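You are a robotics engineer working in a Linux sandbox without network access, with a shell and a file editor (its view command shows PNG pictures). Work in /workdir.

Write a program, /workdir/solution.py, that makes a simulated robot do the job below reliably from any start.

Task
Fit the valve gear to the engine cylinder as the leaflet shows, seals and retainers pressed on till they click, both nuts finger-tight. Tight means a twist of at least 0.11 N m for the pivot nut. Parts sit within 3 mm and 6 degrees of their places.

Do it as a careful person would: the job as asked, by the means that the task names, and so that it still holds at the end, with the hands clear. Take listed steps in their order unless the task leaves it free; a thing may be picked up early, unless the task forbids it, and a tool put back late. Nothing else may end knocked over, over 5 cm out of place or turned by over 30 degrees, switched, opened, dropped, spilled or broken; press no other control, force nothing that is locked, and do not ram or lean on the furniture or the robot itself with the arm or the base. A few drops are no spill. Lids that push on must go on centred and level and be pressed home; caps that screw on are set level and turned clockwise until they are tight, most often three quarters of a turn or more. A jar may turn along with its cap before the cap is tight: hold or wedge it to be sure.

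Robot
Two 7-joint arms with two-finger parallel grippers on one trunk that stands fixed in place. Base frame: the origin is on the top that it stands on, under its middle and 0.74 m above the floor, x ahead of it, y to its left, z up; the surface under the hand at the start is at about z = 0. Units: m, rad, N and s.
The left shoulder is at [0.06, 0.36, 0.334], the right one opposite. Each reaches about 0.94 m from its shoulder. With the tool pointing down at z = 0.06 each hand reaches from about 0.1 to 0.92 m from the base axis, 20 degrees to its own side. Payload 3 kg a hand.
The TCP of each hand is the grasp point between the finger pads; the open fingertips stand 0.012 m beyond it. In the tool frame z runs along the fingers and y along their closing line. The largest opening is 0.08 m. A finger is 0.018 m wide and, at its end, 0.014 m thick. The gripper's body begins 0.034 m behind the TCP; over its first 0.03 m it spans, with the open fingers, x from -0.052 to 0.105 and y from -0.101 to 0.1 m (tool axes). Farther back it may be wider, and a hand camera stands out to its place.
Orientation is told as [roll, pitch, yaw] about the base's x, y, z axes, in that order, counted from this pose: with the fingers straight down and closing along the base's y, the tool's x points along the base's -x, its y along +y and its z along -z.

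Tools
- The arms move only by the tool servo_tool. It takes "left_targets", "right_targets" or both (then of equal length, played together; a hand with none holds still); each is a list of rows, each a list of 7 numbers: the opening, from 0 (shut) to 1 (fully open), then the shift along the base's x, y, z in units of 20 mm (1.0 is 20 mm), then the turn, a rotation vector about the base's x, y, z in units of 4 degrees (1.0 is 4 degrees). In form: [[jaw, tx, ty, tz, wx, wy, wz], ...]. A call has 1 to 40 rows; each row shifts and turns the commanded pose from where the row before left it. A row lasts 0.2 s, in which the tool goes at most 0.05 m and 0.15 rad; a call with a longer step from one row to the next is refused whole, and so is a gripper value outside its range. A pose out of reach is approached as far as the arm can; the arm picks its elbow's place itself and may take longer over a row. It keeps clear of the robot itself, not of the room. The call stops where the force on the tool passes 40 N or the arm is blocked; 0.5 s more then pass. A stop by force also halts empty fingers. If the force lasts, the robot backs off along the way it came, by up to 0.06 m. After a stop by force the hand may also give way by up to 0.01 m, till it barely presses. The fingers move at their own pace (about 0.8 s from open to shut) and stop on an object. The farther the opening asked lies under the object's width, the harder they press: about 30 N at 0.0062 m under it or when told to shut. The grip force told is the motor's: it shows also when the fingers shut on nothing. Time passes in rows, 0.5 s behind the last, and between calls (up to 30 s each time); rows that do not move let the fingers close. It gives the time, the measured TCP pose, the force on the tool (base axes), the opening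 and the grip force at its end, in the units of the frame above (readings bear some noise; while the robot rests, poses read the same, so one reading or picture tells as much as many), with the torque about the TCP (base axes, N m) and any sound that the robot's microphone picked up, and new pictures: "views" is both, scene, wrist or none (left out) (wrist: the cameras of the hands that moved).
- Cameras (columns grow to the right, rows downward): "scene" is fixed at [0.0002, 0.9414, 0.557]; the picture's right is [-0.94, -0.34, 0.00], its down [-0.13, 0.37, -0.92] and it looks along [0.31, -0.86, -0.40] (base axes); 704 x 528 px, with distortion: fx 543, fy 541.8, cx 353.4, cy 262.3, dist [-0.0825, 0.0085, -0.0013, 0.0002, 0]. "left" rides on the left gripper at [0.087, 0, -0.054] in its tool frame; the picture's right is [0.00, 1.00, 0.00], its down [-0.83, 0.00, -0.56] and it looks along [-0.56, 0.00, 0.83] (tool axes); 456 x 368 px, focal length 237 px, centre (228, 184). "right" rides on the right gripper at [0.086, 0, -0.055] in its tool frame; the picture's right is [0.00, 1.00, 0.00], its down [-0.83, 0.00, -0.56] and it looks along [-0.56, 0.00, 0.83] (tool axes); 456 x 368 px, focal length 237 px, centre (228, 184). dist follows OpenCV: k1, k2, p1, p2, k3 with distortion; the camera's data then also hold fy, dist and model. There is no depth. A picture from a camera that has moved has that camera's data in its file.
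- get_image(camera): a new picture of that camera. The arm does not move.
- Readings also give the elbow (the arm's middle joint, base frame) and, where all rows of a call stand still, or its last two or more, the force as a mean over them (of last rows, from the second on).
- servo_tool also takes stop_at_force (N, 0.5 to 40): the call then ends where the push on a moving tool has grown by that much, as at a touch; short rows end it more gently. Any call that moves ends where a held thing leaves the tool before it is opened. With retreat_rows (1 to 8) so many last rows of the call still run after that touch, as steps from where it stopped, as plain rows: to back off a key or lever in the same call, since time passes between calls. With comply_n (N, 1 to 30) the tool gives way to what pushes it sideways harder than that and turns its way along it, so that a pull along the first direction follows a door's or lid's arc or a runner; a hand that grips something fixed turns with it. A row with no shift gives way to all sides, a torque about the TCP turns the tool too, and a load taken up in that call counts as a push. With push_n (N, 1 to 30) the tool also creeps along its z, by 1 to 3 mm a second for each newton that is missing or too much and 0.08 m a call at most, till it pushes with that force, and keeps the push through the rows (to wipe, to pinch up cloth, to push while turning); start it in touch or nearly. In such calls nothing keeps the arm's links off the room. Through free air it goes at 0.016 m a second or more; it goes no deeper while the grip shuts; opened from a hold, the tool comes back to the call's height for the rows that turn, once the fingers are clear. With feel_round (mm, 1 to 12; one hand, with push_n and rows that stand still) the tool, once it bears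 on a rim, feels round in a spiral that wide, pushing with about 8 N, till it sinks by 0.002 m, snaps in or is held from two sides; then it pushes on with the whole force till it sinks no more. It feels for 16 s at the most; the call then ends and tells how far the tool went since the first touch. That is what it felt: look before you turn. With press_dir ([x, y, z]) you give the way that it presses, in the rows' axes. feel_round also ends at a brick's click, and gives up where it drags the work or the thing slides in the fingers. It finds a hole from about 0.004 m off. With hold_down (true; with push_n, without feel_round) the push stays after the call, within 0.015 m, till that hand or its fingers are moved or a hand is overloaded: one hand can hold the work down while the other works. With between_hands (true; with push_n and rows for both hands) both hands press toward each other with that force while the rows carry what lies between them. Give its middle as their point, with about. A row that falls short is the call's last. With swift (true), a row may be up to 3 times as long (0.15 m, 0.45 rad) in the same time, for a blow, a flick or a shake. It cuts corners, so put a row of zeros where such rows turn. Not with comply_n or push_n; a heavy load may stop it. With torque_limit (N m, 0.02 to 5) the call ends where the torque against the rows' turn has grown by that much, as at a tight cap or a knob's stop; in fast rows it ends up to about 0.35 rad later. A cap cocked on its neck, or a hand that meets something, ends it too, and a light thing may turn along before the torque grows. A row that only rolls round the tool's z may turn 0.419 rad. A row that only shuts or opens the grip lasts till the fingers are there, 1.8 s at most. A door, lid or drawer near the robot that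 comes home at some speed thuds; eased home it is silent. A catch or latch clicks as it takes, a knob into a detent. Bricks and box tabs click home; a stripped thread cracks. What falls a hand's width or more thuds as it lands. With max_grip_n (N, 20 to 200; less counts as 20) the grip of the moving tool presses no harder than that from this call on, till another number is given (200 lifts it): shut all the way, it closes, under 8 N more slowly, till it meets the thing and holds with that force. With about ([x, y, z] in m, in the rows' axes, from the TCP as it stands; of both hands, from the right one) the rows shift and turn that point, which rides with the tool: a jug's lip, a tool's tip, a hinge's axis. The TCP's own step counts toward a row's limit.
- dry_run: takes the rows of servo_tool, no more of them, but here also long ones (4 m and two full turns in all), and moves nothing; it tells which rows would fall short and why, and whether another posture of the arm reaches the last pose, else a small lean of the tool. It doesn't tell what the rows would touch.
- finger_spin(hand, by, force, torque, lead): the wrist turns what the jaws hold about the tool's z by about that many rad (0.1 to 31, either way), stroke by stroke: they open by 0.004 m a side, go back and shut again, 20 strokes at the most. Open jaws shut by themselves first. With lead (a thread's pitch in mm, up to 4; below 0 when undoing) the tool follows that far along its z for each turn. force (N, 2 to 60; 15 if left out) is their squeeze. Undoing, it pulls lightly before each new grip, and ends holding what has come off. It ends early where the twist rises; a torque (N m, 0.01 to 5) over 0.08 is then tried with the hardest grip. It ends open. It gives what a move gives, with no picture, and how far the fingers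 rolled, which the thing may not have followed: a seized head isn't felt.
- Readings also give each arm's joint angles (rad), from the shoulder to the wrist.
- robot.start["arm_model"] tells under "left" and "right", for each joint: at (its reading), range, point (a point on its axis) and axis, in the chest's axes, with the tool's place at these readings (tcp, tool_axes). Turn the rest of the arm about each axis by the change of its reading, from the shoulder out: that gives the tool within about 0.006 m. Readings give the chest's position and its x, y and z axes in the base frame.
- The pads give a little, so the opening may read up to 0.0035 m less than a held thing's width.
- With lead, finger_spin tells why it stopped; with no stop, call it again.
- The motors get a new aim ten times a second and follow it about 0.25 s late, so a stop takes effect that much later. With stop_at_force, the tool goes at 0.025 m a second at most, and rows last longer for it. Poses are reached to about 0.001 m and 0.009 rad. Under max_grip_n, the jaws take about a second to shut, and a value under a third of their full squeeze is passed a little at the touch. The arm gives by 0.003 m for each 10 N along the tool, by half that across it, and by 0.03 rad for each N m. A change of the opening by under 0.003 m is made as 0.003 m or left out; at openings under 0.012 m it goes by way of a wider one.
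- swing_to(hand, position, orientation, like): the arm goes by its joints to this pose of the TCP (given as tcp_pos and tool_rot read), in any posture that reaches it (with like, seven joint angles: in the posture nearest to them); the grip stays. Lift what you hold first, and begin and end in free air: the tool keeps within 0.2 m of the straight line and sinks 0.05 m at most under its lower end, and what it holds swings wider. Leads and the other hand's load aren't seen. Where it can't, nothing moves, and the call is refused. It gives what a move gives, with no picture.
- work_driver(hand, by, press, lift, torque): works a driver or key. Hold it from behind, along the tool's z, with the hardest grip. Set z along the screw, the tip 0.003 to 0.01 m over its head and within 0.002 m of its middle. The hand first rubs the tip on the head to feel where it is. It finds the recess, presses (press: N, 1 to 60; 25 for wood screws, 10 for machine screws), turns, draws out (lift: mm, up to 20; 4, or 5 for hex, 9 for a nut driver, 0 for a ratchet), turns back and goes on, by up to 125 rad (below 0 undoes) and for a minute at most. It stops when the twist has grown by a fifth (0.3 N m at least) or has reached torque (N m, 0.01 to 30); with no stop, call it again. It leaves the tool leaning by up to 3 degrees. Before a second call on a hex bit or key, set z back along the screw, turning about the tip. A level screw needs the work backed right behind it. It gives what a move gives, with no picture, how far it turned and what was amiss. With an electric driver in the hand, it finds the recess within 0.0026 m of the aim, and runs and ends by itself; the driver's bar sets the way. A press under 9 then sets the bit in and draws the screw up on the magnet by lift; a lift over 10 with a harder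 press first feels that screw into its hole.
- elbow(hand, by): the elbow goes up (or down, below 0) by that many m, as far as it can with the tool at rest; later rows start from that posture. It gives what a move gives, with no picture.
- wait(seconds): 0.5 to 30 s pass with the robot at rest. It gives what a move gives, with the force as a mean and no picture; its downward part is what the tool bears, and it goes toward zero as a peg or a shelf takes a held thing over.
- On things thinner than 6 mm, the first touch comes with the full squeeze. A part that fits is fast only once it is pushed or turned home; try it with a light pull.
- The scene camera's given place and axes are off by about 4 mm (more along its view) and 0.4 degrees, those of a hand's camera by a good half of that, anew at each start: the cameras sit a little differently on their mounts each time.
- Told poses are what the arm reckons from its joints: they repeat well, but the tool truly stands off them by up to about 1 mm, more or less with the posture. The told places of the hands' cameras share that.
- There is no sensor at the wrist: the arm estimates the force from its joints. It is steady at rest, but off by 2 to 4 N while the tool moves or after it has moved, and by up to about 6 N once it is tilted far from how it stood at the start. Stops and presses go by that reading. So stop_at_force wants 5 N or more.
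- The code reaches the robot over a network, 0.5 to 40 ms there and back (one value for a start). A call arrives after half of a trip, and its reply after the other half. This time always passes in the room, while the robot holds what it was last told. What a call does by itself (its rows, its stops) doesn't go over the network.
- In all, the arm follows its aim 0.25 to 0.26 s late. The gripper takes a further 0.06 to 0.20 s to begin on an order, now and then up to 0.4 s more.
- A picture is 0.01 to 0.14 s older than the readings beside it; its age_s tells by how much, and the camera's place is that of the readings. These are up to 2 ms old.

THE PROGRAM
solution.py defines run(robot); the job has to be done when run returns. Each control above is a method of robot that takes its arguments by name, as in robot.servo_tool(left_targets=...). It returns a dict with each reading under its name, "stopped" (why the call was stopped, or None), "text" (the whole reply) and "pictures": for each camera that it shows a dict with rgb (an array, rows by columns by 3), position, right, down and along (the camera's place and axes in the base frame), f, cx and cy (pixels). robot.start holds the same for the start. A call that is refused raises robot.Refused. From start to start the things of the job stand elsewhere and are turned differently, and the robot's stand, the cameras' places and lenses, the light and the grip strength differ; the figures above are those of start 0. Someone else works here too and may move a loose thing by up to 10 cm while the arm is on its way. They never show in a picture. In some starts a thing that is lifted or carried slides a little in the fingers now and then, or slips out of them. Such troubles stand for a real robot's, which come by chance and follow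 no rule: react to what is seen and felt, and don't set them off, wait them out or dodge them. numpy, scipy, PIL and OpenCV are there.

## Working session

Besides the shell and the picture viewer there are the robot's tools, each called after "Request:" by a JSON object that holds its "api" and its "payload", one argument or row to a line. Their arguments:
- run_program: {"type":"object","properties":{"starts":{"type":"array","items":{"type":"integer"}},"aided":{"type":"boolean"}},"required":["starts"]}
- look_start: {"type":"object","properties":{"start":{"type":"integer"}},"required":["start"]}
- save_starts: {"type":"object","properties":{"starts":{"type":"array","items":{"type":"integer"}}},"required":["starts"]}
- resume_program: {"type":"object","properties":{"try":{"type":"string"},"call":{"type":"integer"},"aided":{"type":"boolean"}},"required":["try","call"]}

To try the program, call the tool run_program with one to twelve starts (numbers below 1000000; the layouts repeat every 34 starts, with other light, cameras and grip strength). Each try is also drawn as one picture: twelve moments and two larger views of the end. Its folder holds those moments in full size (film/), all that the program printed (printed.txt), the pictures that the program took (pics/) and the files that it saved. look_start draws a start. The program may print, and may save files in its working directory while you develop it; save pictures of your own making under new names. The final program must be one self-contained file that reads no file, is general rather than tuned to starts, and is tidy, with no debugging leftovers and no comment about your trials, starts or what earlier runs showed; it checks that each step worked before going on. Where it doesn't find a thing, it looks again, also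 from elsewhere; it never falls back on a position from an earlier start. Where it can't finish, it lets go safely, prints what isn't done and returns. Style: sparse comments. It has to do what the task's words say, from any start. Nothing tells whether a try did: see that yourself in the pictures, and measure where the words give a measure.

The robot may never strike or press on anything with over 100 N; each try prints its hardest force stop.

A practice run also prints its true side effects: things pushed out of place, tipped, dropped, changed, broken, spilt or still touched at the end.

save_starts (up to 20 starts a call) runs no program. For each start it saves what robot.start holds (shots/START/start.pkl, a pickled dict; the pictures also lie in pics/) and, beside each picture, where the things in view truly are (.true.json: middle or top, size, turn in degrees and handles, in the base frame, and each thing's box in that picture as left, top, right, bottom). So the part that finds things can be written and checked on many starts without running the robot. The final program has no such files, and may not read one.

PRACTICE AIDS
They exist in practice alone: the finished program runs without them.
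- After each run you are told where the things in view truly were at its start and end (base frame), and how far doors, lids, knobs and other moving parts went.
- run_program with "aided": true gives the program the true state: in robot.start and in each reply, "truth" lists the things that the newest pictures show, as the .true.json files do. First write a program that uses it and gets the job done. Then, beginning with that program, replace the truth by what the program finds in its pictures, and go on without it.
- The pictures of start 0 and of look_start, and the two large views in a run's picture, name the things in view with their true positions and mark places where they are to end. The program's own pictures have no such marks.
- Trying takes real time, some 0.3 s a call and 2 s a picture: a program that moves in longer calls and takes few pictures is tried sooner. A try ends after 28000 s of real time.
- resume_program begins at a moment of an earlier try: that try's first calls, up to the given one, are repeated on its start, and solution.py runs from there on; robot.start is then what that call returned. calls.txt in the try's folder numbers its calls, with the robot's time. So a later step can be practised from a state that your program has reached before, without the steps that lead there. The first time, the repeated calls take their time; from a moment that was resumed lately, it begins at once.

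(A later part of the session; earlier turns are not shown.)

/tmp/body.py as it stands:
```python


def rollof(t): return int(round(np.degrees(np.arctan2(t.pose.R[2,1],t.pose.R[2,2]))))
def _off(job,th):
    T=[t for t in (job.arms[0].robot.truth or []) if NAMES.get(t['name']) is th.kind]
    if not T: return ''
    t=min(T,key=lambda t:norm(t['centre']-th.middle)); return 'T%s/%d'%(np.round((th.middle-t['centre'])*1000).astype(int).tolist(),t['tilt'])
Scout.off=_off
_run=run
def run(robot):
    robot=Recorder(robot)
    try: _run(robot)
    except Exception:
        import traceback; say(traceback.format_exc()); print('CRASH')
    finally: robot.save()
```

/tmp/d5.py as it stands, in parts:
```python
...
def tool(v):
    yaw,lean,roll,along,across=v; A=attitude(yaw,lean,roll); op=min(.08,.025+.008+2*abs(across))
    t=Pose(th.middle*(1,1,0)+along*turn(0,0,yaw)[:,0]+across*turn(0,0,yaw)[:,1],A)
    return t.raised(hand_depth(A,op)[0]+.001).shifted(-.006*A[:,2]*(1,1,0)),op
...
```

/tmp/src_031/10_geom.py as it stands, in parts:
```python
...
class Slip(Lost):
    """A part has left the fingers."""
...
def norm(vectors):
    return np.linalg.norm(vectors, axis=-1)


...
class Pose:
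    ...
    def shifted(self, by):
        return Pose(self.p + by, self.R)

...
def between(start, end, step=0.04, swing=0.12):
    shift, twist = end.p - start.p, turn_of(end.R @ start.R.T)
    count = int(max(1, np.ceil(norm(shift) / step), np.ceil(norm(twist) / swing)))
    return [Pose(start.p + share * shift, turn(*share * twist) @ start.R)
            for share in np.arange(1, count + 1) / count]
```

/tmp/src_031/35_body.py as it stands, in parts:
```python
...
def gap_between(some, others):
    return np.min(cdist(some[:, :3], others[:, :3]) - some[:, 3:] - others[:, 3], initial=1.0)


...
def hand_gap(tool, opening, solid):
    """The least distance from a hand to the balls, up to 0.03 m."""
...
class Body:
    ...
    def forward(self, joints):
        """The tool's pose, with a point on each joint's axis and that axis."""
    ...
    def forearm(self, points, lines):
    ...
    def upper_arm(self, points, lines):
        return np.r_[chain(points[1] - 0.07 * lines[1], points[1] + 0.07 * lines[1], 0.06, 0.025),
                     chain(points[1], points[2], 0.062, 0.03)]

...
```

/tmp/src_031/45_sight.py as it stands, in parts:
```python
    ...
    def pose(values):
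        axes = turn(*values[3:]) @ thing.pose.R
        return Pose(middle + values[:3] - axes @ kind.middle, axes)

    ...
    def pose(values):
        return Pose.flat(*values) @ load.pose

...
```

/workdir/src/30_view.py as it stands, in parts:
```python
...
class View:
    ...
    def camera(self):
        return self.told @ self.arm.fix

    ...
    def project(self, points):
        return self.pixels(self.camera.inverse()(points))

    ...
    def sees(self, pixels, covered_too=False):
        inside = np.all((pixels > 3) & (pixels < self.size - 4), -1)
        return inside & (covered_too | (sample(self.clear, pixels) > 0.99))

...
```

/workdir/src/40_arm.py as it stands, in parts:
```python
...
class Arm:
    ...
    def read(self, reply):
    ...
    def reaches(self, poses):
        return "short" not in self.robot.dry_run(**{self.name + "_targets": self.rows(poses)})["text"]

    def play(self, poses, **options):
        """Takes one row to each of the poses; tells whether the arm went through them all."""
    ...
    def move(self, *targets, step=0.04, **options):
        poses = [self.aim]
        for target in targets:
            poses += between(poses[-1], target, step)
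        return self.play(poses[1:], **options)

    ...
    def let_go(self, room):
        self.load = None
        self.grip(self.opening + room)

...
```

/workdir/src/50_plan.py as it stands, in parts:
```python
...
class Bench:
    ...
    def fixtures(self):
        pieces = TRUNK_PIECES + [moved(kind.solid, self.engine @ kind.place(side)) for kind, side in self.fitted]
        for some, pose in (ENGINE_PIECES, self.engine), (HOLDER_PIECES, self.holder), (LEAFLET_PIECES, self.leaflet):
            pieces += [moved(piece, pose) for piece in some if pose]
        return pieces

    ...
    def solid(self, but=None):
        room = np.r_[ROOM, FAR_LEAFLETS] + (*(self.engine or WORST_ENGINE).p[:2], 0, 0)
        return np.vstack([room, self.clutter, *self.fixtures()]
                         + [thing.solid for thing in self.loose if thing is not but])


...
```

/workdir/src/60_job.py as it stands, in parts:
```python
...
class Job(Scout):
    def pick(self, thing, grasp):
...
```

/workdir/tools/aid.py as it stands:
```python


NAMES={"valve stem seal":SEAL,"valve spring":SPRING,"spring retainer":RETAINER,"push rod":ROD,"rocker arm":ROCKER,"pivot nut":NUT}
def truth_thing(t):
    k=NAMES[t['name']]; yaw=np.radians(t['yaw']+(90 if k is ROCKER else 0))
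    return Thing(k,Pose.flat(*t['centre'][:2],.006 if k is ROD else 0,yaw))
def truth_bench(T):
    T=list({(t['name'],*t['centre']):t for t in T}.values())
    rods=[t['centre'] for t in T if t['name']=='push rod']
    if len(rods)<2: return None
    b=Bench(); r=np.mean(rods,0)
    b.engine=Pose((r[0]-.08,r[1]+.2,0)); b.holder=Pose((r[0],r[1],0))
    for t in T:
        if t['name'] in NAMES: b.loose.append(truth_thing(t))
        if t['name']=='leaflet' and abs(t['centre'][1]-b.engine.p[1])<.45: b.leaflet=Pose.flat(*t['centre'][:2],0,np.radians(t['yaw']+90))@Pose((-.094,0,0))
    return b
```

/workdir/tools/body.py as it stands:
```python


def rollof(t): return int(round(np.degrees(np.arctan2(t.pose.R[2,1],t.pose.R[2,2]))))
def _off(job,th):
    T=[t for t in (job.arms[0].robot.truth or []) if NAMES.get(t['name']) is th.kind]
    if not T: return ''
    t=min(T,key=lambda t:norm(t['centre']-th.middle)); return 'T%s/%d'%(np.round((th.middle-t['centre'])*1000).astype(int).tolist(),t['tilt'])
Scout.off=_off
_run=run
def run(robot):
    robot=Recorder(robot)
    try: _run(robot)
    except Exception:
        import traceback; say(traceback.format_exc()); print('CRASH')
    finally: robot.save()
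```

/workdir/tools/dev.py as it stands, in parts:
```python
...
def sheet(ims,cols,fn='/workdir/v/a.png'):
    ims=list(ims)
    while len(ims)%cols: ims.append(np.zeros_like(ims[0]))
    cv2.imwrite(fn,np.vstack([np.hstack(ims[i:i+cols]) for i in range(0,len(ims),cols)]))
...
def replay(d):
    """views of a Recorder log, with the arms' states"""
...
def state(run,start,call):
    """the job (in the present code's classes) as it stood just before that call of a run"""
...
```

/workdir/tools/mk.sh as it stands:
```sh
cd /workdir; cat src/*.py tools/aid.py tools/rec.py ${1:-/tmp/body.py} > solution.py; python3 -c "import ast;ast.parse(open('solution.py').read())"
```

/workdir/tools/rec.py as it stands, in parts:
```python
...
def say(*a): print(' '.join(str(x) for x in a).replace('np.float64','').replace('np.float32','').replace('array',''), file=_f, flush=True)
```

View /workdir/v/a.png

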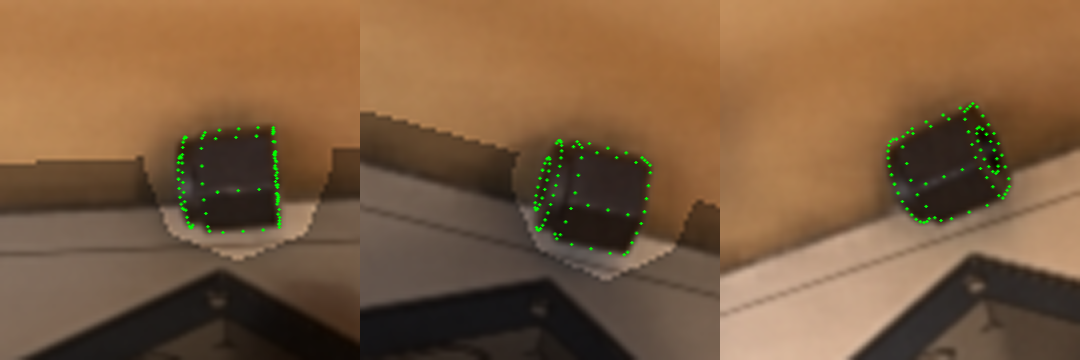

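```bash
cd /workdir; cat > /tmp/t8.py <<'E'
exec(open('/workdir/tools/dev.py').read())
job=state(33,165,403); a=job.arms[1]; log=job.log
for i in (400,402,403,405):
  if 'right_tcp_pos' in log[i][2]:
    a.read(log[i][2]); tool,pts,lines=a.body.forward(a.joints)
    print(i,tool.p*1000,a.joints,log[i][2]['right_elbow'],log[i][2]['right_force'])
    F=a.body.forearm(pts,lines)
    for nm,S in [('fix%d'%i,p) for i,p in enumerate(job.bench.fixtures())]:
        g=hand_gap(a.pose,.08,S),gap_between(F,S),gap_between(a.body.upper_arm(pts,lines),S)
        if min(g)<.029: 
            D=cdist(F[:,:3],S[:,:3])-F[:,3:]-S[:,3]; u,w=np.unravel_index(D.argmin(),D.shape); print('  ',nm,np.array(g)*1000,F[u]*1000,S[w]*1000,u)
print(pts*1000)
E
OMP_NUM_THREADS=1 python3 /tmp/t8.py; grep -h "leant" runs/0[23]*/log.txt | cut -c1-90 | head -20
```

```text
MEM 314 CPU 37
400 [117.01 -44.3   74.4 ] [ 2.04  0.05 -0.49  2.93  0.81  0.13 -1.59] [0.055, -0.263, 0.6461] [2.3, -0.4, -0.1]
   fix2 [ 30.   -20.47 256.95] [ 15.43 -65.3  287.74  53.  ] [-16.13   0.   286.77  40.  ] 4
403 [117.39 -44.57  23.41] [ 0.98  0.33  0.53  2.88  0.8  -0.13 -1.65] [0.119, -0.1959, 0.61] [1.3, -0.3, 0.6]
   fix1 [ 10.09  91.52 317.38] [ 15.76 -58.35 237.31  53.  ] [ 14.5 -28.   95.    1. ] 4
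   fix2 [ 30.   -27.98 216.46] [ 15.76 -58.35 237.31  53.  ] [-11.29   0.   227.74  40.  ] 4
[[  59.83 -360.01  334.1 ]
 [  59.83 -360.01  334.1 ]
 [ 116.22 -275.23  633.24]
 [ 119.04 -196.03  610.27]
 [  63.04 -116.08  229.84]
 [  63.04 -116.08  229.84]
 [ 124.07  -52.32  123.09]]
   !! 222 servo_tool ['the left forearm leant on something, up to 42 N', 'hardest press of
   !! 223 servo_tool ['the left forearm leant on something, up to 7 N', 'hardest press of 
   !! 246 servo_tool ['the left forearm leant on something, up to 37 N', 'hardest press of
   !! 294 servo_tool ['the left forearm leant on something, up to 31 N', 'hardest press of
   !! 295 servo_tool ['the left forearm leant on something, up to 5 N', 'hardest press of 
   !! 322 servo_tool ['the left forearm leant on something, up to 12 N', 'hardest press of
   !! 420 servo_tool ['the right wrist leant on something, up to 46 N', 'stopped in row 6 
   !! 403 servo_tool ['the right forearm leant on something, up to 6 N']
```

```bash
cd /workdir; cat > tools/drop2.py <<'E'


def drops(share):
    done=set(); come=Job.come_above; pick=Job.pick
    def new_pick(job,thing,grasp):
        pick(job,thing,grasp); arm=grasp.arm; key=(thing.kind,len(job.bench.fitted))
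        rng=np.random.default_rng(int(1e4*abs(arm.robot.start['right_tcp_pos'][0]))+len(done))
        if key in done: return
        done.add(key)
        if rng.random()>share: return
        way=(job.bench.engine.p-arm.aim.p)*(1,1,0); goal=arm.aim.shifted(way*max(0,1-.085/norm(way))*rng.uniform(0,1))
        if arm.reaches(between(arm.aim,goal)) and hand_gap(goal,.08,job.bench.solid())>.01: arm.move(goal)
        arm.shaft=[]; arm.let_go(.012); arm.play([arm.aim]*5)
        say('DROPPED',thing.kind.name,arm.pose.p)
        raise Slip('dropped on purpose')
    Job.pick=new_pick
    return run
E
cat tools/drop2.py tools/body.py | sed 's/^_run=run/_run=drops(.55)/' > /tmp/drop.py; sh tools/mk.sh /tmp/drop.py; cat tools/sum.py
```

```text
"""short account of runs: python3 tools/sum.py 025"""
import glob,sys,re,pickle,os
import numpy as np
PL={'valve stem seal':(.026,.117),'valve spring':(.026,.122),'spring retainer':(.026,.139),'push rod':(-.025,.085),'rocker arm':(-.001,.150),'pivot nut':(0,.162)}
for d in sorted(glob.glob('/workdir/runs/%s_*'%sys.argv[1]),key=lambda d:int(d.split('start')[-1])):
    if not os.path.exists(d+'/log.txt') or (sys.argv[2:] and d.split('start')[-1] not in sys.argv[2:]): continue
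    L=open(d+'/log.txt').read().split('\n'); n=int(d.split('start')[-1])
    calls=open(d+'/calls.txt').read().strip().split('\n')[-1].split() if os.path.exists(d+'/calls.txt') else ['?','?']
    print('==',n,'L%d'%(n%34),calls[0],'calls',calls[1],'s','surveys',sum(l.startswith('survey') for l in L),'staged',sum('staged' in l for l in L),open(d+'/printed.txt').read().strip().replace('\n',' | ')[:60])
    last=''; seen={}
    for i,l in enumerate(L):
        if re.match(r'(seal|spring|retainer|push rod|rocker arm|nut) -?21',l): last=l[:14]
        l=re.sub(r",? ?'hardest press[^']*'",'',l)
        if l.startswith(('TROUBLE','calib poor','Traceback','  feel','  on post 3','  regrip')) or ('!!' in l and 'left the tool' not in l and '[]' not in l):
            l=l.replace('TROUBLE ','').replace('a part slipped out of the fingers','SLIP').replace('servo_tool ','').strip(); l=l.split(' stopped')[0] if 'SLIP' in l else l
            key=last+re.sub(r'[-0-9. ]','',l)[:30]; seen[key]=seen.get(key,0)+1
            if seen[key]<3: print('  ',i+1,last[:10],'|',l[:120])
```

Request:
{"api": "run_program", "payload": {
  "starts": [138,141,142,149,150,151,153,154],
  "aided": true
}}

```text
start 138: the program ran to its end; ended at 2269 s after 1195 calls; force stops 0; side effects: none; picture: runs/034_start138/film.png
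truly, at the start (base frame, m): valve spring middle [0.205, 0.056, 0.017], turned -165.0 degrees; push rod middle [0.42, -0.096, 0.071], turned -90.0 degrees; rocker arm middle [0.233, 0.205, 0.007], turned 101.0 degrees; valve spring middle [0.382, 0.218, 0.017], turned -10.0 degrees; push rod middle [0.42, -0.144, 0.071], turned -90.0 degrees; rocker arm middle [0.299, -0.211, 0.007], turned 175.0 degrees; valve stem seal middle [0.241, 0.005, 0.006], turned 149.0 degrees; spring retainer middle [0.367, 0.262, 0.005], turned 90.0 degrees; pivot nut middle [0.25, -0.103, 0.008], turned -6.0 degrees; valve stem seal middle [0.345, 0.193, 0.006], turned -4.0 degrees; spring retainer middle [0.147, 0.225, 0.005], turned -169.0 degrees; pivot nut middle [0.318, -0.061, 0.008], turned 134.0 degrees; leaflet middle [0.609, 0.073, 0.133], turned -89.0 degrees
truly, at the end (base frame, m): valve spring middle [0.366, 0.101, 0.122], turned 117.0 degrees; push rod middle [0.316, 0.059, 0.085], turned -90.0 degrees; rocker arm middle [0.34, 0.101, 0.15], turned -90.0 degrees; valve spring middle [0.366, 0.059, 0.122], turned 79.0 degrees; push rod middle [0.315, 0.101, 0.085], turned -105.0 degrees; rocker arm middle [0.339, 0.059, 0.15], turned -90.0 degrees; spring retainer middle [0.366, 0.101, 0.139], turned 180.0 degrees; pivot nut middle [0.34, 0.101, 0.162], turned 15.0 degrees; spring retainer middle [0.366, 0.059, 0.139], turned 171.0 degrees; pivot nut middle [0.34, 0.059, 0.162], turned 68.0 degrees; gear cover middle [0.395, -0.85, 0.023], turned -90.0 degrees; cluster gear middle [0.265, -0.81, 0.016], turned -90.0 degrees; leaflet middle [0.624, -0.65, 0.133], turned -90.0 degrees; gear case middle [0.295, -0.65, 0.036], turned -90.0 degrees

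start 141: the program ran to its end; ended at 3280 s after 1662 calls; force stops 0; side effects: none; picture: runs/034_start141/film.png
truly, at the start (base frame, m): valve spring middle [0.302, 0.277, 0.017], turned -40.0 degrees; push rod middle [0.42, -0.096, 0.071], turned -90.0 degrees; rocker arm middle [0.316, -0.274, 0.007], turned -55.0 degrees; valve spring middle [0.306, -0.053, 0.017], turned -47.0 degrees; push rod middle [0.42, -0.144, 0.071], turned -90.0 degrees; rocker arm middle [0.476, 0.168, 0.007], turned -46.0 degrees; valve stem seal middle [0.133, 0.145, 0.006], turned -170.0 degrees; spring retainer middle [0.37, -0.051, 0.005], turned 116.0 degrees; pivot nut middle [0.221, -0.014, 0.008], turned 1.0 degrees; valve stem seal middle [0.272, 0.395, 0.006], turned -75.0 degrees; spring retainer middle [0.369, 0.332, 0.005], turned 71.0 degrees; pivot nut middle [0.173, -0.056, 0.008], turned -38.0 degrees; leaflet middle [0.62, 0.18, 0.133], turned -90.0 degrees
truly, at the end (base frame, m): rocker arm middle [0.339, 0.101, 0.15], turned -90.0 degrees; rocker arm middle [0.339, 0.059, 0.15], turned -91.0 degrees; spring retainer middle [0.366, 0.059, 0.139], turned 19.0 degrees; pivot nut middle [0.34, 0.059, 0.162], turned -67.0 degrees; spring retainer middle [0.366, 0.101, 0.139], turned 73.0 degrees; pivot nut middle [0.34, 0.101, 0.162], turned 12.0 degrees; gear cover middle [0.395, -0.85, 0.023], turned -90.0 degrees; cluster gear middle [0.265, -0.81, 0.016], turned -90.0 degrees; leaflet middle [0.624, -0.65, 0.133], turned -90.0 degrees; gear case middle [0.295, -0.65, 0.036], turned -90.0 degrees

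start 142: the program ran to its end; ended at 2651 s after 1382 calls; force stops 0; side effects: none; picture: runs/034_start142/film.png
truly, at the start (base frame, m): push rod middle [0.42, -0.096, 0.071], turned -90.0 degrees; rocker arm middle [0.449, 0.117, 0.007], turned 38.0 degrees; push rod middle [0.42, -0.144, 0.071], turned -90.0 degrees; rocker arm middle [0.273, -0.123, 0.007], turned -116.0 degrees; valve stem seal middle [0.424, 0.265, 0.006], turned -138.0 degrees; valve stem seal middle [0.41, 0.188, 0.006], turned 49.0 degrees; spring retainer middle [0.386, 0.227, 0.005], turned -89.0 degrees; leaflet middle [0.61, 0.128, 0.133], turned -85.0 degrees
truly, at the end (base frame, m): push rod middle [0.315, 0.059, 0.085], turned -89.0 degrees; rocker arm middle [0.34, 0.059, 0.15], turned -90.0 degrees; valve spring middle [0.366, 0.058, 0.122], turned -106.0 degrees; push rod middle [0.315, 0.101, 0.085], turned -45.0 degrees; rocker arm middle [0.339, 0.101, 0.15], turned -90.0 degrees; spring retainer middle [0.366, 0.059, 0.139], turned 43.0 degrees; pivot nut middle [0.34, 0.101, 0.162], turned 175.0 degrees; spring retainer middle [0.366, 0.101, 0.139], turned -14.0 degrees; pivot nut middle [0.34, 0.059, 0.162], turned -166.0 degrees; gear cover middle [0.395, -0.85, 0.023], turned -90.0 degrees; cluster gear middle [0.265, -0.81, 0.016], turned -90.0 degrees; leaflet middle [0.624, -0.65, 0.133], turned -90.0 degrees; gear case middle [0.295, -0.65, 0.036], turned -90.0 degrees

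start 149: the program ran to its end; ended at 2042 s after 1231 calls; force stops 0; side effects: none; picture: runs/034_start149/film.png
truly, at the start (base frame, m): valve spring middle [0.428, 0.221, 0.017], turned -104.0 degrees; push rod middle [0.42, -0.096, 0.071], turned -90.0 degrees; rocker arm middle [0.33, -0.115, 0.007], turned -125.0 degrees; valve spring middle [0.25, 0.224, 0.017], turned 159.0 degrees; push rod middle [0.42, -0.144, 0.071], turned -90.0 degrees; rocker arm middle [0.185, -0.18, 0.007], turned -123.0 degrees; valve stem seal middle [0.269, -0.103, 0.006], turned -24.0 degrees; spring retainer middle [0.319, -0.054, 0.005], turned 159.0 degrees; pivot nut middle [0.193, 0.117, 0.008], turned -107.0 degrees; valve stem seal middle [0.331, 0.209, 0.006], turned 134.0 degrees; spring retainer middle [0.355, 0.377, 0.005], turned -127.0 degrees; pivot nut middle [0.24, 0.026, 0.008], turned 19.0 degrees; leaflet middle [0.605, 0.172, 0.133], turned -89.0 degrees
truly, at the end (base frame, m): valve spring middle [0.366, 0.059, 0.122], turned -109.0 degrees; push rod middle [0.396, -0.04, 0.03], turned -52.0 degrees; rocker arm middle [0.33, -0.115, 0.007], turned -125.0 degrees; valve spring middle [0.366, 0.101, 0.122], turned -170.0 degrees; push rod middle [0.315, 0.058, 0.085], turned -90.0 degrees; rocker arm middle [0.185, -0.18, 0.007], turned -123.0 degrees; valve stem seal middle [0.366, 0.059, 0.117], turned -21.0 degrees; spring retainer middle [0.366, 0.101, 0.138], turned -135.0 degrees; pivot nut middle [0.193, 0.117, 0.008], turned -107.0 degrees; spring retainer middle [0.366, 0.059, 0.139], turned -128.0 degrees; pivot nut middle [0.24, 0.026, 0.008], turned 19.0 degrees; gear cover middle [0.395, -0.85, 0.023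], turned -90.0 degrees; cluster gear middle [0.265, -0.81, 0.016], turned -90.0 degrees; leaflet middle [0.624, -0.65, 0.133], turned -90.0 degrees; gear case middle [0.295, -0.65, 0.036], turned -90.0 degrees
Stopped: the push rod would not go on
Not done: 1 x push rod
Not done: 2 x rocker arm
Not done: 2 x nut

start 150: the program ran to its end; ended at 3705 s after 1896 calls; force stops 1, the hardest at 40 N; side effects: none; picture: runs/034_start150/film.png
truly, at the start (base frame, m): valve spring middle [0.119, 0.124, 0.017], turned 159.0 degrees; push rod middle [0.42, -0.096, 0.071], turned -90.0 degrees; rocker arm middle [0.211, 0.081, 0.007], turned 97.0 degrees; valve spring middle [0.475, 0.136, 0.017], turned 39.0 degrees; push rod middle [0.42, -0.144, 0.071], turned -90.0 degrees; rocker arm middle [0.189, -0.196, 0.007], turned 139.0 degrees; valve stem seal middle [0.362, 0.193, 0.006], turned -37.0 degrees; spring retainer middle [0.472, 0.236, 0.005], turned 68.0 degrees; pivot nut middle [0.215, 0.142, 0.008], turned -76.0 degrees; valve stem seal middle [0.258, 0.289, 0.006], turned 59.0 degrees; pivot nut middle [0.501, -0.128, 0.008], turned 116.0 degrees; leaflet middle [0.613, 0.205, 0.133], turned -92.0 degrees
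truly, at the end (base frame, m): valve spring middle [0.366, 0.101, 0.122], turned 44.0 degrees; push rod middle [0.315, 0.059, 0.085], turned -165.0 degrees; rocker arm middle [0.339, 0.101, 0.15], turned -90.0 degrees; valve spring middle [0.366, 0.059, 0.122], turned 71.0 degrees; push rod middle [0.315, 0.101, 0.085], turned -163.0 degrees; rocker arm middle [0.339, 0.059, 0.15], turned -90.0 degrees; pivot nut middle [0.34, 0.101, 0.162], turned -52.0 degrees; valve stem seal middle [0.366, 0.101, 0.117], turned 134.0 degrees; spring retainer middle [0.366, 0.101, 0.139], turned 30.0 degrees; pivot nut middle [0.34, 0.059, 0.162], turned -174.0 degrees; gear cover middle [0.395, -0.85, 0.023], turned -90.0 degrees; cluster gear middle [0.265, -0.81, 0.016], turned -90.0 degrees; leaflet middle [0.624, -0.65, 0.133], turned -90.0 degrees; gear case middle [0.295, -0.65, 0.036], turned -90.0 degrees

start 151: the program ran to its end; ended at 1106 s after 525 calls; force stops 0; side effects: none; picture: runs/034_start151/film.png
truly, at the start (base frame, m): valve spring middle [0.327, 0.227, 0.017], turned -11.0 degrees; push rod middle [0.42, -0.096, 0.071], turned -90.0 degrees; rocker arm middle [0.286, -0.034, 0.007], turned 80.0 degrees; valve spring middle [0.239, 0.103, 0.017], turned 145.0 degrees; push rod middle [0.42, -0.144, 0.071], turned -90.0 degrees; rocker arm middle [0.3, -0.189, 0.007], turned -113.0 degrees; valve stem seal middle [0.45, 0.012, 0.006], turned -77.0 degrees; spring retainer middle [0.228, 0.161, 0.005], turned -167.0 degrees; valve stem seal middle [0.174, 0.217, 0.006], turned -145.0 degrees; spring retainer middle [0.293, 0.277, 0.005], turned -21.0 degrees; pivot nut middle [0.269, -0.096, 0.008], turned 67.0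 degrees; leaflet middle [0.604, 0.176, 0.133], turned -92.0 degrees
truly, at the end (base frame, m): valve spring middle [0.327, 0.227, 0.017], turned -11.0 degrees; push rod middle [0.42, -0.096, 0.071], turned -90.0 degrees; rocker arm middle [0.286, -0.034, 0.007], turned 80.0 degrees; valve spring middle [0.239, 0.103, 0.017], turned 145.0 degrees; push rod middle [0.42, -0.144, 0.071], turned -90.0 degrees; rocker arm middle [0.3, -0.189, 0.007], turned -113.0 degrees; valve stem seal middle [0.366, 0.059, 0.117], turned -92.0 degrees; spring retainer middle [0.228, 0.161, 0.005], turned -167.0 degrees; valve stem seal middle [0.264, 0.119, 0.007], turned -173.0 degrees; spring retainer middle [0.293, 0.277, 0.005], turned -21.0 degrees; pivot nut middle [0.269, -0.096, 0.008], turned 67.0 degrees; gear cover middle [0.395, -0.85, 0.023], turned -90.0 degrees; cluster gear middle [0.265, -0.81, 0.016], turned -90.0 degrees; leaflet middle [0.624, -0.65, 0.133], turned -90.0 degrees; gear case middle [0.295, -0.65, 0.036], turned -90.0 degrees
Stopped: the seal would not go on
Not done: 1 x seal
Not done: 2 x spring
Not done: 2 x retainer
Not done: 2 x push rod
Not done: 2 x rocker arm
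Not done: 2 x nut

start 153: the program ran to its end; ended at 1753 s after 909 calls; force stops 1, the hardest at 40 N; side effects: none; picture: runs/034_start153/film.png
truly, at the start (base frame, m): valve spring middle [0.361, 0.205, 0.017], turned 106.0 degrees; push rod middle [0.37, -0.096, 0.071], turned -90.0 degrees; rocker arm middle [0.331, -0.264, 0.007], turned -165.0 degrees; valve spring middle [0.25, 0.346, 0.017], turned -143.0 degrees; push rod middle [0.37, -0.144, 0.071], turned -90.0 degrees; rocker arm middle [0.209, -0.123, 0.007], turned -76.0 degrees; valve stem seal middle [0.314, 0.232, 0.006], turned 118.0 degrees; spring retainer middle [0.253, 0.191, 0.005], turned 75.0 degrees; pivot nut middle [0.298, -0.173, 0.008], turned -94.0 degrees; spring retainer middle [0.384, 0.103, 0.005], turned 16.0 degrees; pivot nut middle [0.192, 0.007, 0.008], turned 72.0 degrees; leaflet middle [0.576, 0.23, 0.133], turned -88.0 degrees
truly, at the end (base frame, m): valve spring middle [0.316, 0.059, 0.122], turned -165.0 degrees; push rod middle [0.265, 0.101, 0.085], turned 15.0 degrees; rocker arm middle [0.289, 0.059, 0.15], turned -90.0 degrees; valve spring middle [0.316, 0.102, 0.122], turned -112.0 degrees; push rod middle [0.264, 0.059, 0.085], turned -90.0 degrees; rocker arm middle [0.29, 0.101, 0.15], turned -90.0 degrees; valve stem seal middle [0.316, 0.101, 0.117], turned 130.0 degrees; spring retainer middle [0.316, 0.059, 0.139], turned 179.0 degrees; pivot nut middle [0.29, 0.101, 0.162], turned -107.0 degrees; spring retainer middle [0.316, 0.101, 0.139], turned 72.0 degrees; pivot nut middle [0.29, 0.059, 0.162], turned 69.0 degrees; gear cover middle [0.345, -0.85, 0.023], turned -90.0 degrees; leaflet middle [0.574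, -0.65, 0.133], turned -90.0 degrees; gear case middle [0.245, -0.65, 0.036], turned -90.0 degrees

start 154: the program ran to its end; ended at 1547 s after 821 calls; force stops 0; side effects: none; picture: runs/034_start154/film.png
truly, at the start (base frame, m): valve spring middle [0.471, 0.015, 0.017], turned 45.0 degrees; push rod middle [0.42, -0.096, 0.071], turned -90.0 degrees; rocker arm middle [0.412, -0.237, 0.007], turned -17.0 degrees; valve spring middle [0.173, 0.143, 0.017], turned -51.0 degrees; push rod middle [0.42, -0.144, 0.071], turned -90.0 degrees; rocker arm middle [0.078, -0.127, 0.007], turned 154.0 degrees; valve stem seal middle [0.479, 0.142, 0.006], turned -99.0 degrees; spring retainer middle [0.354, 0.195, 0.005], turned 14.0 degrees; pivot nut middle [0.253, -0.048, 0.008], turned -39.0 degrees; valve stem seal middle [0.201, 0.021, 0.006], turned -98.0 degrees; spring retainer middle [0.308, 0.291, 0.005], turned -118.0 degrees; pivot nut middle [0.161, -0.179, 0.008], turned -18.0 degrees; leaflet middle [0.614, 0.154, 0.133], turned -87.0 degrees
truly, at the end (base frame, m): valve spring middle [0.471, 0.015, 0.017], turned 45.0 degrees; push rod middle [0.42, -0.096, 0.071], turned -90.0 degrees; rocker arm middle [0.412, -0.237, 0.007], turned -17.0 degrees; valve spring middle [0.173, 0.143, 0.017], turned -51.0 degrees; push rod middle [0.42, -0.144, 0.071], turned -90.0 degrees; rocker arm middle [0.082, -0.128, 0.007], turned 152.0 degrees; valve stem seal middle [0.582, -0.344, 0.007], turned -97.0 degrees; spring retainer middle [0.354, 0.195, 0.005], turned 14.0 degrees; pivot nut middle [0.253, -0.048, 0.008], turned -39.0 degrees; valve stem seal middle [0.366, 0.059, 0.117], turned -70.0 degrees; spring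 retainer middle [0.308, 0.291, 0.005], turned -118.0 degrees; pivot nut middle [0.161, -0.179, 0.008], turned -18.0 degrees; gear cover middle [0.395, -0.85, 0.023], turned -90.0 degrees; cluster gear middle [0.265, -0.81, 0.016], turned -90.0 degrees; leaflet middle [0.624, -0.65, 0.133], turned -90.0 degrees; gear case middle [0.295, -0.65, 0.036], turned -90.0 degrees
Stopped: the seal would not go on
Not done: 1 x seal
Not done: 2 x spring
Not done: 2 x retainer
Not done: 2 x push rod
Not done: 2 x rocker arm
Not done: 2 x nut
```

```bash
cd /workdir; python3 tools/sum.py 034 | grep -v "heard: thud'\]$" | cut -c1-150 | awk '/^==/{n=0} n++<26'
```

```text
== 138 L2 1195 calls 2268.9 s surveys 13 staged 4 
   15 seal -21 r | dropped on purpose [0.35 0.18 0.23]
   54 seal 21 ri | dropped on purpose [0.37 0.2  0.22]
   63 seal 21 le | the seal is no longer there [0.37 0.2  0.05]
   102 spring -21 | dropped on purpose [0.25 0.06 0.24]
   143 spring 21  | dropped on purpose [0.42 0.3  0.24]
   178 retainer - | the retainer is no longer there [0.15 0.22 0.05]
   193 retainer - | dropped on purpose [0.18 0.16 0.22]
   224 retainer 2 | dropped on purpose [0.36 0.2  0.22]
   262 push rod 2 | SLIP [ 0.42 -0.14  0.21]
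   303 rocker arm | dropped on purpose [0.25 0.19 0.23]
   331 nut -21 ri | dropped on purpose [ 0.32 -0.05  0.23]
   360 nut 21 lef | dropped on purpose [ 0.27 -0.06  0.23]
== 141 L5 1662 calls 3280.3 s surveys 19 staged 11 
   15 seal -21 r | dropped on purpose [0.3  0.35 0.22]
   53 seal 21 le | !! 198 ['heard: thud, thud']
   55 seal 21 le | dropped on purpose [ 0.29 -0.09  0.22]
   109 spring 21  | SLIP [0.3  0.28 0.24]
   122 spring 21  | SLIP [0.3  0.29 0.26]
   187 retainer - | dropped on purpose [ 0.37 -0.04  0.23]
   194 retainer - | no retainer lies where one seemed to [ 0.36 -0.03  0.23]
   238 push rod - | dropped on purpose [ 0.42 -0.08  0.33]
   258 push rod - | SLIP [ 0.42 -0.14  0.22]
   276 push rod - | feel 24.3
   288 push rod 2 | dropped on purpose [ 0.37 -0.01  0.33]
   317 push rod 2 | SLIP [0.33 0.1  0.18]
   323 push rod 2 | regrip 0.0053
   362 rocker arm | dropped on purpose [ 0.33 -0.04  0.23]
   384 rocker arm | SLIP [ 0.3  -0.12  0.15]
   440 nut -21 ri | dropped on purpose [0.24 0.   0.23]
   470 nut 21 lef | dropped on purpose [0.26 0.02 0.23]
== 142 L6 1382 calls 2651.4 s surveys 16 staged 6 
   14 seal -21 l | dropped on purpose [0.39 0.16 0.23]
   43 seal 21 le | SLIP [0.42 0.26 0.13]
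   72 spring -21 | dropped on purpose [ 0.4  -0.02  0.24]
   86 spring -21 | SLIP [0.38 0.3  0.22]
   120 spring -21 | no spring can be taken [0.37 0.06 0.24]
   126 spring -21 | no spring can be taken [0.46 0.14 0.23]
   140 spring 21  | dropped on purpose [0.42 0.13 0.24]
   194 retainer 2 | dropped on purpose [0.38 0.21 0.23]
   220 push rod - | SLIP [ 0.42 -0.1   0.19]
   231 push rod - | dropped on purpose [ 0.39 -0.03  0.33]
   249 push rod - | feel 23.8
   261 push rod 2 | dropped on purpose [ 0.4  -0.09  0.33]
   274 push rod 2 | SLIP [ 0.37 -0.21  0.34]
   288 push rod 2 | SLIP [ 0.35 -0.08  0.07]
   317 push rod 2 | feel 25.3
   356 rocker arm | dropped on purpose [ 0.29 -0.06  0.22]
   394 nut -21 le | dropped on purpose [0.2  0.04 0.23]
== 149 L13 1231 calls 2041.9 s surveys 27 staged 2 Stopped: the push rod would not go on | Not done: 1 x push r
   15 seal -21 r | dropped on purpose [0.33 0.18 0.22]
   68 spring -21 | dropped on purpose [0.28 0.18 0.24]
   113 retainer - | dropped on purpose [ 0.32 -0.02  0.22]
   153 retainer 2 | dropped on purpose [0.37 0.22 0.22]
   179 push rod - | dropped on purpose [ 0.4  -0.05  0.33]
   201 push rod 2 | the push rod is no longer there [ 0.42 -0.1   0.16]
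   208 push rod 2 | no push rod lies where one seemed to [0.35 0.11 0.22]
   216 push rod 2 | the push rod is no longer there [ 0.42 -0.1   0.16]
   226 push rod 2 | the fingers did not close on the push rod [ 0.41 -0.09  0.13]
   232 push rod 2 | no push rod lies where one seemed to [0.35 0.11 0.23]
   242 push rod 2 | the fingers did not close on the push rod [ 0.42 -0.1   0.13]
   250 push rod 2 | the push rod is no longer there [ 0.42 -0.1   0.16]
   266 push rod 2 | the push rod is no longer there [ 0.42 -0.1   0.16]
== 150 L14 1892 calls 3704.9 s surveys 33 staged 4 
   32 seal 21 ri | dropped on purpose [0.27 0.26 0.22]
   45 seal 21 ri | !! 188 ['stopped in row 8 (right hand): the force on the tool passed its limit at 40 N (the readings are from after the 
   96 spring 21  | SLIP [0.12 0.12 0.24]
   103 spring 21  | !! 345 dry_run ['left hand would fall short: row 4, 5, 6 (row 4: joint 4 at its end (1 is at the shoulder); short by 0.0
   104 spring 21  | the arm can't get there [0.11 0.07 0.24]
   115 spring 21  | dropped on purpose [0.13 0.07 0.24]
   138 spring 21  | no retainer lies where one seemed to [ 0.32 -0.05  0.23]
   145 spring 21  | no retainer lies where one seemed to [ 0.32 -0.05  0.23]
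   149 spring 21  | on post 3 retainer -21 0.5 [-0.03  0.62 -0.81] 0.0 T[-106, -177, 133]/0
   150 spring 21  | on post 3 retainer 21 0.42 [-0.38 -0.26 -1.31] -0.0 T[-106, -136, 133]/0
   162 retainer - | dropped on purpose [0.4  0.15 0.23]
   166 retainer - | on post 3 retainer -21 0.5 [ 0.07  0.74 -1.46] 0.0 T[42, 97, 132]/0
   167 retainer - | on post 3 retainer 21 0.56 [-1.13 -0.35 -3.78] 0.0 T[-36, -90, 130]/180
   198 retainer - | no retainer lies where one seemed to [ 0.2  -0.22  0.23]
   202 retainer - | on post 3 retainer 21 0.49 [-0.62  0.13 -4.63] -0.0 T[0, 41, -5]/0
   206 retainer - | no retainer lies where one seemed to [ 0.44 -0.36  0.23]
   210 retainer - | on post 3 retainer 21 0.48 [-0.82  0.11 -4.29] 0.0 T[0, 41, -4]/0
   267 push rod - | dropped on purpose [ 0.38 -0.01  0.33]
   285 push rod - | feel 23.7
   297 push rod 2 | dropped on purpose [ 0.39 -0.05  0.33]
   304 push rod 2 | no push rod can be taken [ 0.38 -0.13  0.23]
   311 push rod 2 | no push rod lies where one seemed to [ 0.38 -0.13  0.22]
   327 push rod 2 | SLIP [ 0.37 -0.2   0.29]
   336 push rod 2 | no push rod can be taken [ 0.37 -0.12  0.23]
   362 push rod 2 | feel 25.2
== 151 L15 525 calls 1105.5 s surveys 12 staged 0 Stopped: the seal would not go on | Not done: 1 x seal | Not
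   13 seal -21 r | !! 64 ['heard: thud, thud']
   15 seal -21 r | dropped on purpose [0.27 0.14 0.23]
   26 seal -21 r | the fingers did not close on the seal [0.25 0.15 0.02]
   52 seal -21 r | no seal can be taken [0.25 0.12 0.23]
   58 seal -21 r | no seal can be taken [0.26 0.15 0.23]
== 153 L17 905 calls 1753.3 s surveys 8 staged 4 
   28 seal -21 r | !! 102 ['stopped in row 16 (right hand): the force on the tool passed its limit at 40 N (the readings are from after the
   41 seal 21 ri | dropped on purpose [0.31 0.21 0.23]
   84 spring 21  | dropped on purpose [0.27 0.24 0.24]
   118 retainer - | dropped on purpose [0.38 0.1  0.23]
   122 retainer - | on post 3 retainer -21 0.47 [0.33 0.28 0.73] 0.0 T[-55, -43, 135]/0
   123 retainer - | on post 3 retainer 21 0.52 [ 0.42  0.09 -0.72] 0.0 T[-55, -2, 133]/0
   127 retainer - | no retainer lies where one seemed to [ 0.33 -0.41  0.23]
   193 push rod 2 | dropped on purpose [ 0.35 -0.05  0.33]
   221 push rod 2 | feel 24.3
   290 nut 21 lef | dropped on purpose [ 0.29 -0.04  0.23]
== 154 L18 817 calls 1546.9 s surveys 22 staged 0 Stopped: the seal would not go on | Not done: 1 x seal | Not
   15 seal -21 l | dropped on purpose [0.46 0.13 0.23]
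   44 seal 21 le | dropped on purpose [0.44 0.13 0.23]
   49 seal 21 le | on post 3 seal 21 0.39 [-0.16 -0.15  3.2 ] 0.0 T[1, 41, 3]/0
   54 seal 21 le | no seal lies where one seemed to [ 0.5  -0.26  0.22]
   58 seal 21 le | on post 3 seal 21 0.37 [-0.2  -0.06  3.31] -0.0 T[1, 42, 3]/0
   69 seal 21 le | the fingers did not close on the seal [ 0.09 -0.11  0.02]
   76 seal 21 le | on post 3 seal 21 0.39 [-0.3  -0.24  2.75] 0.0 T[1, 41, 2]/0
   81 seal 21 le | no seal lies where one seemed to [ 0.09 -0.14  0.22]
   85 seal 21 le | on post 3 seal 21 0.37 [ 0.   -0.24 -0.16] -0.0 T[1, 41, 0]/0
   90 seal 21 le | no seal lies where one seemed to [ 0.41 -0.25  0.23]
```

```bash
cd /workdir; sed -n 178,212p runs/034_start149/log.txt | cut -c1-180; echo; sed -n '14,28p;48,60p' runs/034_start151/log.txt | cut -c1-200; echo; sed -n 44,70p runs/034_start154/log.txt | sed "s/('roc[^)]*), //g" | cut -c1-170
```

```text
DROPPED push rod [ 0.4  -0.05  0.33]
TROUBLE dropped on purpose [ 0.4  -0.05  0.33] 
  holder [  79.8  -199.94   -0.31] [([0.46, 0.57]), ([0.14, 0.19])]
survey 6 [('roc', 0.79, 'T[-1, 1, 0]/0'), ('roc', 0.86, 'T[0, 1, 0]/0'), ('nut', 0.67, 'T[-1, 0, -1]/0'), ('nut', 0.7, 'T[0, -1, -1]/0'), ('pus', 0.45, 'T[-9, -10, -27]/70'), ('pus
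survey 14 [('roc', 0.81, 'T[-1, 0, 0]/0'), ('roc', 0.86, 'T[0, 1, 0]/0'), ('nut', 0.72, 'T[-1, -1, -1]/0'), ('nut', 0.73, 'T[-1, 0, -1]/0'), ('pus', 0.33, 'T[0, 47, -1]/0'), ('pus'
  rod end -21 [0.2  0.21 0.31]
  rod end 21 [0.18 0.29 0.14]
push rod -21 left True [  79.87 -224.01   70.08] 0 lean 0.00
  see [0.26 0.06 0.01] [0.43] 0.1 T[-1, 0, -1]/0
  see [-0.04 -0.05 -0.16] [0.44 0.4 ] 0.12 T[-1, 0, -1]/0
  see [ 0.09 -0.03 -0.06] [0.43 0.4  0.45] 0.11 T[0, 0, -1]/0
  grip 0.0053 0.006 [-0.35 -0.01  0.15]
  load [(([0.27, 0.08, 0.03]), (0.37))]
  engine [ 0.15 -0.29  0.14] [0.77 0.77]
  load [(([ 0.13, -0.03,  0.  ]), (0.58))]
  held T[0, 0, -1]/0
  in -6.8  
  down 6.8 
  home -0.7 stopped in row 9 (left hand):  
  rod end -21 [0.81]
push rod 21 left True [  80.18 -176.32   70.16] 0 lean 0.00
  see [ 0.67 -0.16  0.02] [0.13] 0.02 T[24, -57, 40]/70
  see [-0.35  0.05 -0.02] [0.14 0.11] 0.01 T[24, -57, 40]/70
TROUBLE the push rod is no longer there [ 0.42 -0.1   0.16] 
  holder [  79.73 -199.92   -0.24] [([0.12, 0.08]), ([0.15, 0.12])]
survey 6 [('roc', 0.8, 'T[-1, 0, 0]/0'), ('roc', 0.82, 'T[0, 1, 0]/0'), ('nut', 0.68, 'T[0, -2, -1]/0'), ('nut', 0.8, 'T[-3, 0, -1]/0'), ('pus', 0.28, 'T[24, -57, 40]/70')] 893
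survey 14 [('roc', 0.83, 'T[-2, 1, 0]/0'), ('roc', 0.84, 'T[0, 1, 0]/0'), ('nut', 0.66, 'T[0, -1, -1]/0'), ('nut', 0.69, 'T[-3, 0, -1]/0'), ('pus', 0.3, 'T[224, -401, -27]/70')] 12
  rod end 21 [0.17 0.3  0.13]
  lies 0 [(90, 0.5)] T[222, -397, -27]/70
  support push rod 0 0.5 0.45908056027762684
TROUBLE no push rod lies where one seemed to [0.35 0.11 0.22] 
  holder [  81.34 -200.44   -0.29] [([0.14, 0.1 ]), ([0.14, 0.21])]
survey 6 [('roc', 0.77, 'T[-1, 0, 0]/0'), ('roc', 0.83, 'T[0, 1, 0]/0'), ('nut', 0.74, 'T[-3, 0, -1]/0'), ('nut', 0.74, 'T[0, -1, -1]/0'), ('pus', 0.35, 'T[24, -57, 40]/70')] 463
survey 14 [('roc', 0.85, 'T[-1, 0, 0]/0'), ('roc', 0.85, 'T[0, 1, 0]/0'), ('nut', 0.7, 'T[0, -1, -1]/0'), ('nut', 0.7, 'T[-3, 1, -1]/0'), ('pus', 0.35, 'T[24, -57, 40]/70')] 1332
  rod end 21 [0.2  0.31 0.13]

DROPPED seal [0.27 0.14 0.23]
TROUBLE dropped on purpose [0.27 0.14 0.23] 
  holder [  79.88 -200.02   -0.32] [([0.51, 0.52]), ([0.47, 0.54])]
survey 6 [('roc', 0.69, 'T[0, 3, 0]/0'), ('roc', 0.81, 'T[2, 1, 1]/0'), ('sea', 0.69, 'T[0, 0, -1]/0'), ('sea', 0.85, 'T[0, 1, -1]/0'), ('spr', 0.64, 'T[1, 2, -1]/0'), ('spr', 0.64, 'T[0, -1, -1]/0'),
  lies 0 [(0, 1.06), (90, 0.79), (-180, 0.63)] T[0, 1, -1]/0
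  lies 2 [(0, 1.37), (-180, 0.75), (90, 0.73)] T[-2, 0, -1]/0
  support seal 2 1.37 0.7090177406574767
seal -21 right False [-90.79  60.8    5.71] 0 lean 0.72
  see [ 0.77  0.46 -0.01] [0.69] 0.56 T[-1, 0, -1]/0
  see [-0.12  0.05 -0.07] [0.67 0.74] 0.35 T[-1, 0, -1]/0
  see [ 0.02 -0.16 -0.2 ] [0.69 0.68 0.52] 0.55 T[-1, 0, -1]/0
  grip 0.0 0.0146 [-0.14 -0.38  0.34]
TROUBLE the fingers did not close on the seal [0.25 0.15 0.02] 
  holder [  80.27 -200.36   -1.06] [([0.48, 0.58]), ([0.5 , 0.53])]
survey 6 [('roc', 0.69, 'T[0, 3, 0]/0'), ('roc', 0.76, 'T[2, 1, 1]/0'), ('sea', 0.62, 'T[0, 2, -2]/103'), ('sea', 0.81, 'T[2, 1, -1]/0'), ('spr', 0.63, 'T[2, -1, -1]/0'), ('spr', 0.67, 'T[1, 2, -1]/0'
  lies 0 [(-180, 1.18), (90, 1.08), (0, 0.72)] T[0, 1, -2]/103
  lies 2 [(90, 1.13), (-180, 0.97), (0, 0.68)] T[-2, 0, 0]/103
  lies 3 [(103, 1.23), (-180, 0.98), (6, 0.68)] T[-2, 0, -1]/103
  support seal 3 1.23 0.6586268525987194
TROUBLE no seal can be taken [0.25 0.12 0.23] 
  holder [  78.35 -200.86   -0.88] [([0.53, 0.58]), ([0.36, 0.53])]
survey 6 [('roc', 0.81, 'T[-2, 3, 0]/0'), ('roc', 0.84, 'T[-1, 1, 1]/0'), ('sea', 0.58, 'T[-3, 2, -2]/103'), ('spr', 0.64, 'T[0, 2, -1]/0'), ('spr', 0.72, 'T[-2, -1, -1]/0'), ('nut', 0.59, 'T[-164, 13
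  lies 0 [(90, 1.22), (-180, 1.06), (0, 0.71)] T[-2, 0, 0]/103
  lies 2 [(90, 1.23), (-180, 0.9), (0, 0.56)] T[-2, -1, 0]/103
  support seal 2 1.23 0.5256544158298748
TROUBLE no seal can be taken [0.26 0.15 0.23] 
  holder [  80.01 -199.94   -0.04] [([0.49, 0.57]), ([0.47, 0.5 ])]
survey 6 [('roc', 0.64, 'T[2, 3, 0]/0'), ('roc', 0.83, 'T[2, 1, 1]/0'), ('sea', 0.55, 'T[-2, 2, -2]/103'), ('spr', 0.6, 'T[1, 2, -1]/0'), ('spr', 0.63, 'T[0, -1, -1]/0'), ('nut', 0.52, 'T[1, 3, -1]/0'

TROUBLE dropped on purpose [0.44 0.13 0.23] 
  holder [  80.28 -200.2     0.07] [([0.38, 0.5 ]), ([0.45, 0.4 ])]
survey 6 [('sea', 0.39, 'T[-3, -1, -2]/90'), ('spr', 0.71, 'T[2, -2, -1]/0'), ('spr', 0.74, 'T[1, 1, -1]/0'), ('nut', 0.69, 'T[-2, -1, -1]/0'), ('nut', 0.73, 'T[1, 0, -1]
calib right [-0.01  1.56  2.94] [ 1.15  2.67 -6.11] [-0.2   0.81 -0.24] 0.2739928204708604 [0.62 0.7  0.71 0.67 0.63]
survey 14 [('sea', 0.45, 'T[-177, 80, -2]/90'), ('spr', 0.68, 'T[2, 0, -1]/0'), ('spr', 0.72, 'T[1, 1, -1]/0'), ('nut', 0.66, 'T[1, 0, -1]/0'), ('nut', 0.74, 'T[-1, -1, -
  on post 3 seal 21 0.39 [-0.16 -0.15  3.2 ] 0.0 T[1, 41, 3]/0
  lies 0 [(180, 0.93), (90, 0.69), (0, 0.6)] T[-175, 82, -2]/90
  lies 2 [(180, 0.22), (90, 0.22), (0, 0.07)] T[-87, 68, -1]/90
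  lies 3 [(90, 0.61), (176, 0.42), (0, 0.33)] T[6, -4, 0]/90
  support seal 3 0.61 0.28349861916942515
TROUBLE no seal lies where one seemed to [ 0.5  -0.26  0.22] 
  holder [  79.25 -199.03   -0.03] [([0.45, 0.61]), ([0.3 , 0.49])]
survey 6 [('sea', 0.5, 'T[-162, 134, -2]/90'), ('spr', 0.66, 'T[0, -2, -1]/0'), ('spr', 0.75, 'T[0, 1, -1]/0'), ('nut', 0.64, 'T[-2, 0, -1]/0'), ('nut', 0.68, 'T[1, 0, -1
survey 14 [('sea', 0.49, 'T[-273, -161, -112]/0'), ('spr', 0.67, 'T[0, -2, -1]/0'), ('spr', 0.75, 'T[1, -1, -1]/0'), ('nut', 0.7, 'T[-1, -1, -1]/0'), ('nut', 0.75, 'T[1, 
  on post 3 seal 21 0.37 [-0.2  -0.06  3.31] -0.0 T[1, 42, 3]/0
  lies 0 [(-180, 0.98), (90, 0.79), (0, 0.54)] T[-278, -164, -112]/0
  lies 2 [(-180, 0.98), (90, 0.77), (0, 0.58)] T[-274, -163, -112]/0
  lies 3 [(-180, 0.85), (90, 0.67), (0, 0.54)] T[-277, -163, -111]/0
  support seal 3 0.85 0.3836443110964394
seal 21 left False [-251.88 -183.26    5.48] -180 lean -0.55
  refused left [ 1.47 -0.67  1.2   1.53  0.36  1.57  1.46] [ 0.5  -0.97  1.09  2.08  0.54  1.27  1.58]
  see [-0.11  0.22  0.02] [0.3] 0.43 T[-277, -162, -111]/0
  see [2.05 0.89 0.1 ] [0.21 0.23] 0.46 T[-275, -161, -111]/0
  see [ 3.16  1.17 -0.36] [0.3  0.28 0.35] 0.28 T[-272, -160, -112]/0
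  grip 0.0173 0.0145 [-2.26 -1.35  1.52]
TROUBLE the fingers did not close on the seal [ 0.09 -0.11  0.02] 
  refused left [ 0.1  -0.99  1.06  1.32  0.28  1.39  0.95] [ 0.05 -0.6   0.57  1.95  0.3   1.38  0.71]
```

```bash
cd /workdir; cat > /tmp/t2.py <<'E'
import sys
exec(open('tools/dev.py').read())
ims=[]
for s,c,lo,half in ((149,(.396,-.04,.03),700,90),(151,(.264,.119,.007),180,50),(154,(.582,-.344,.007),170,50)):
    arms,V,log=replay(f'runs/034_start{s}')
    V=[v for v in V if lo<v.i<lo+130 and v.sees(v.project(np.array([c])))[0]]
    V=sorted(V,key=lambda v:norm(v.camera.p-c))[:8:2]
    for v in V:
        p=v.project(np.array([c]))[0].astype(int); x0,y0=np.clip(p-half,0,v.size-2*half)
        im=cv2.resize(np.uint8(v.smooth[y0:y0+2*half,x0:x0+2*half,::-1]),(280,280),interpolation=cv2.INTER_CUBIC)
        ims.append(cv2.putText(im,str(v.i),(5,20),0,.6,(0,255,0),2))
    while len(ims)%4: ims.append(ims[0]*0)
sheet(ims,4)
E
OMP_NUM_THREADS=1 python3 /tmp/t2.py
```

```text
(no output)
```

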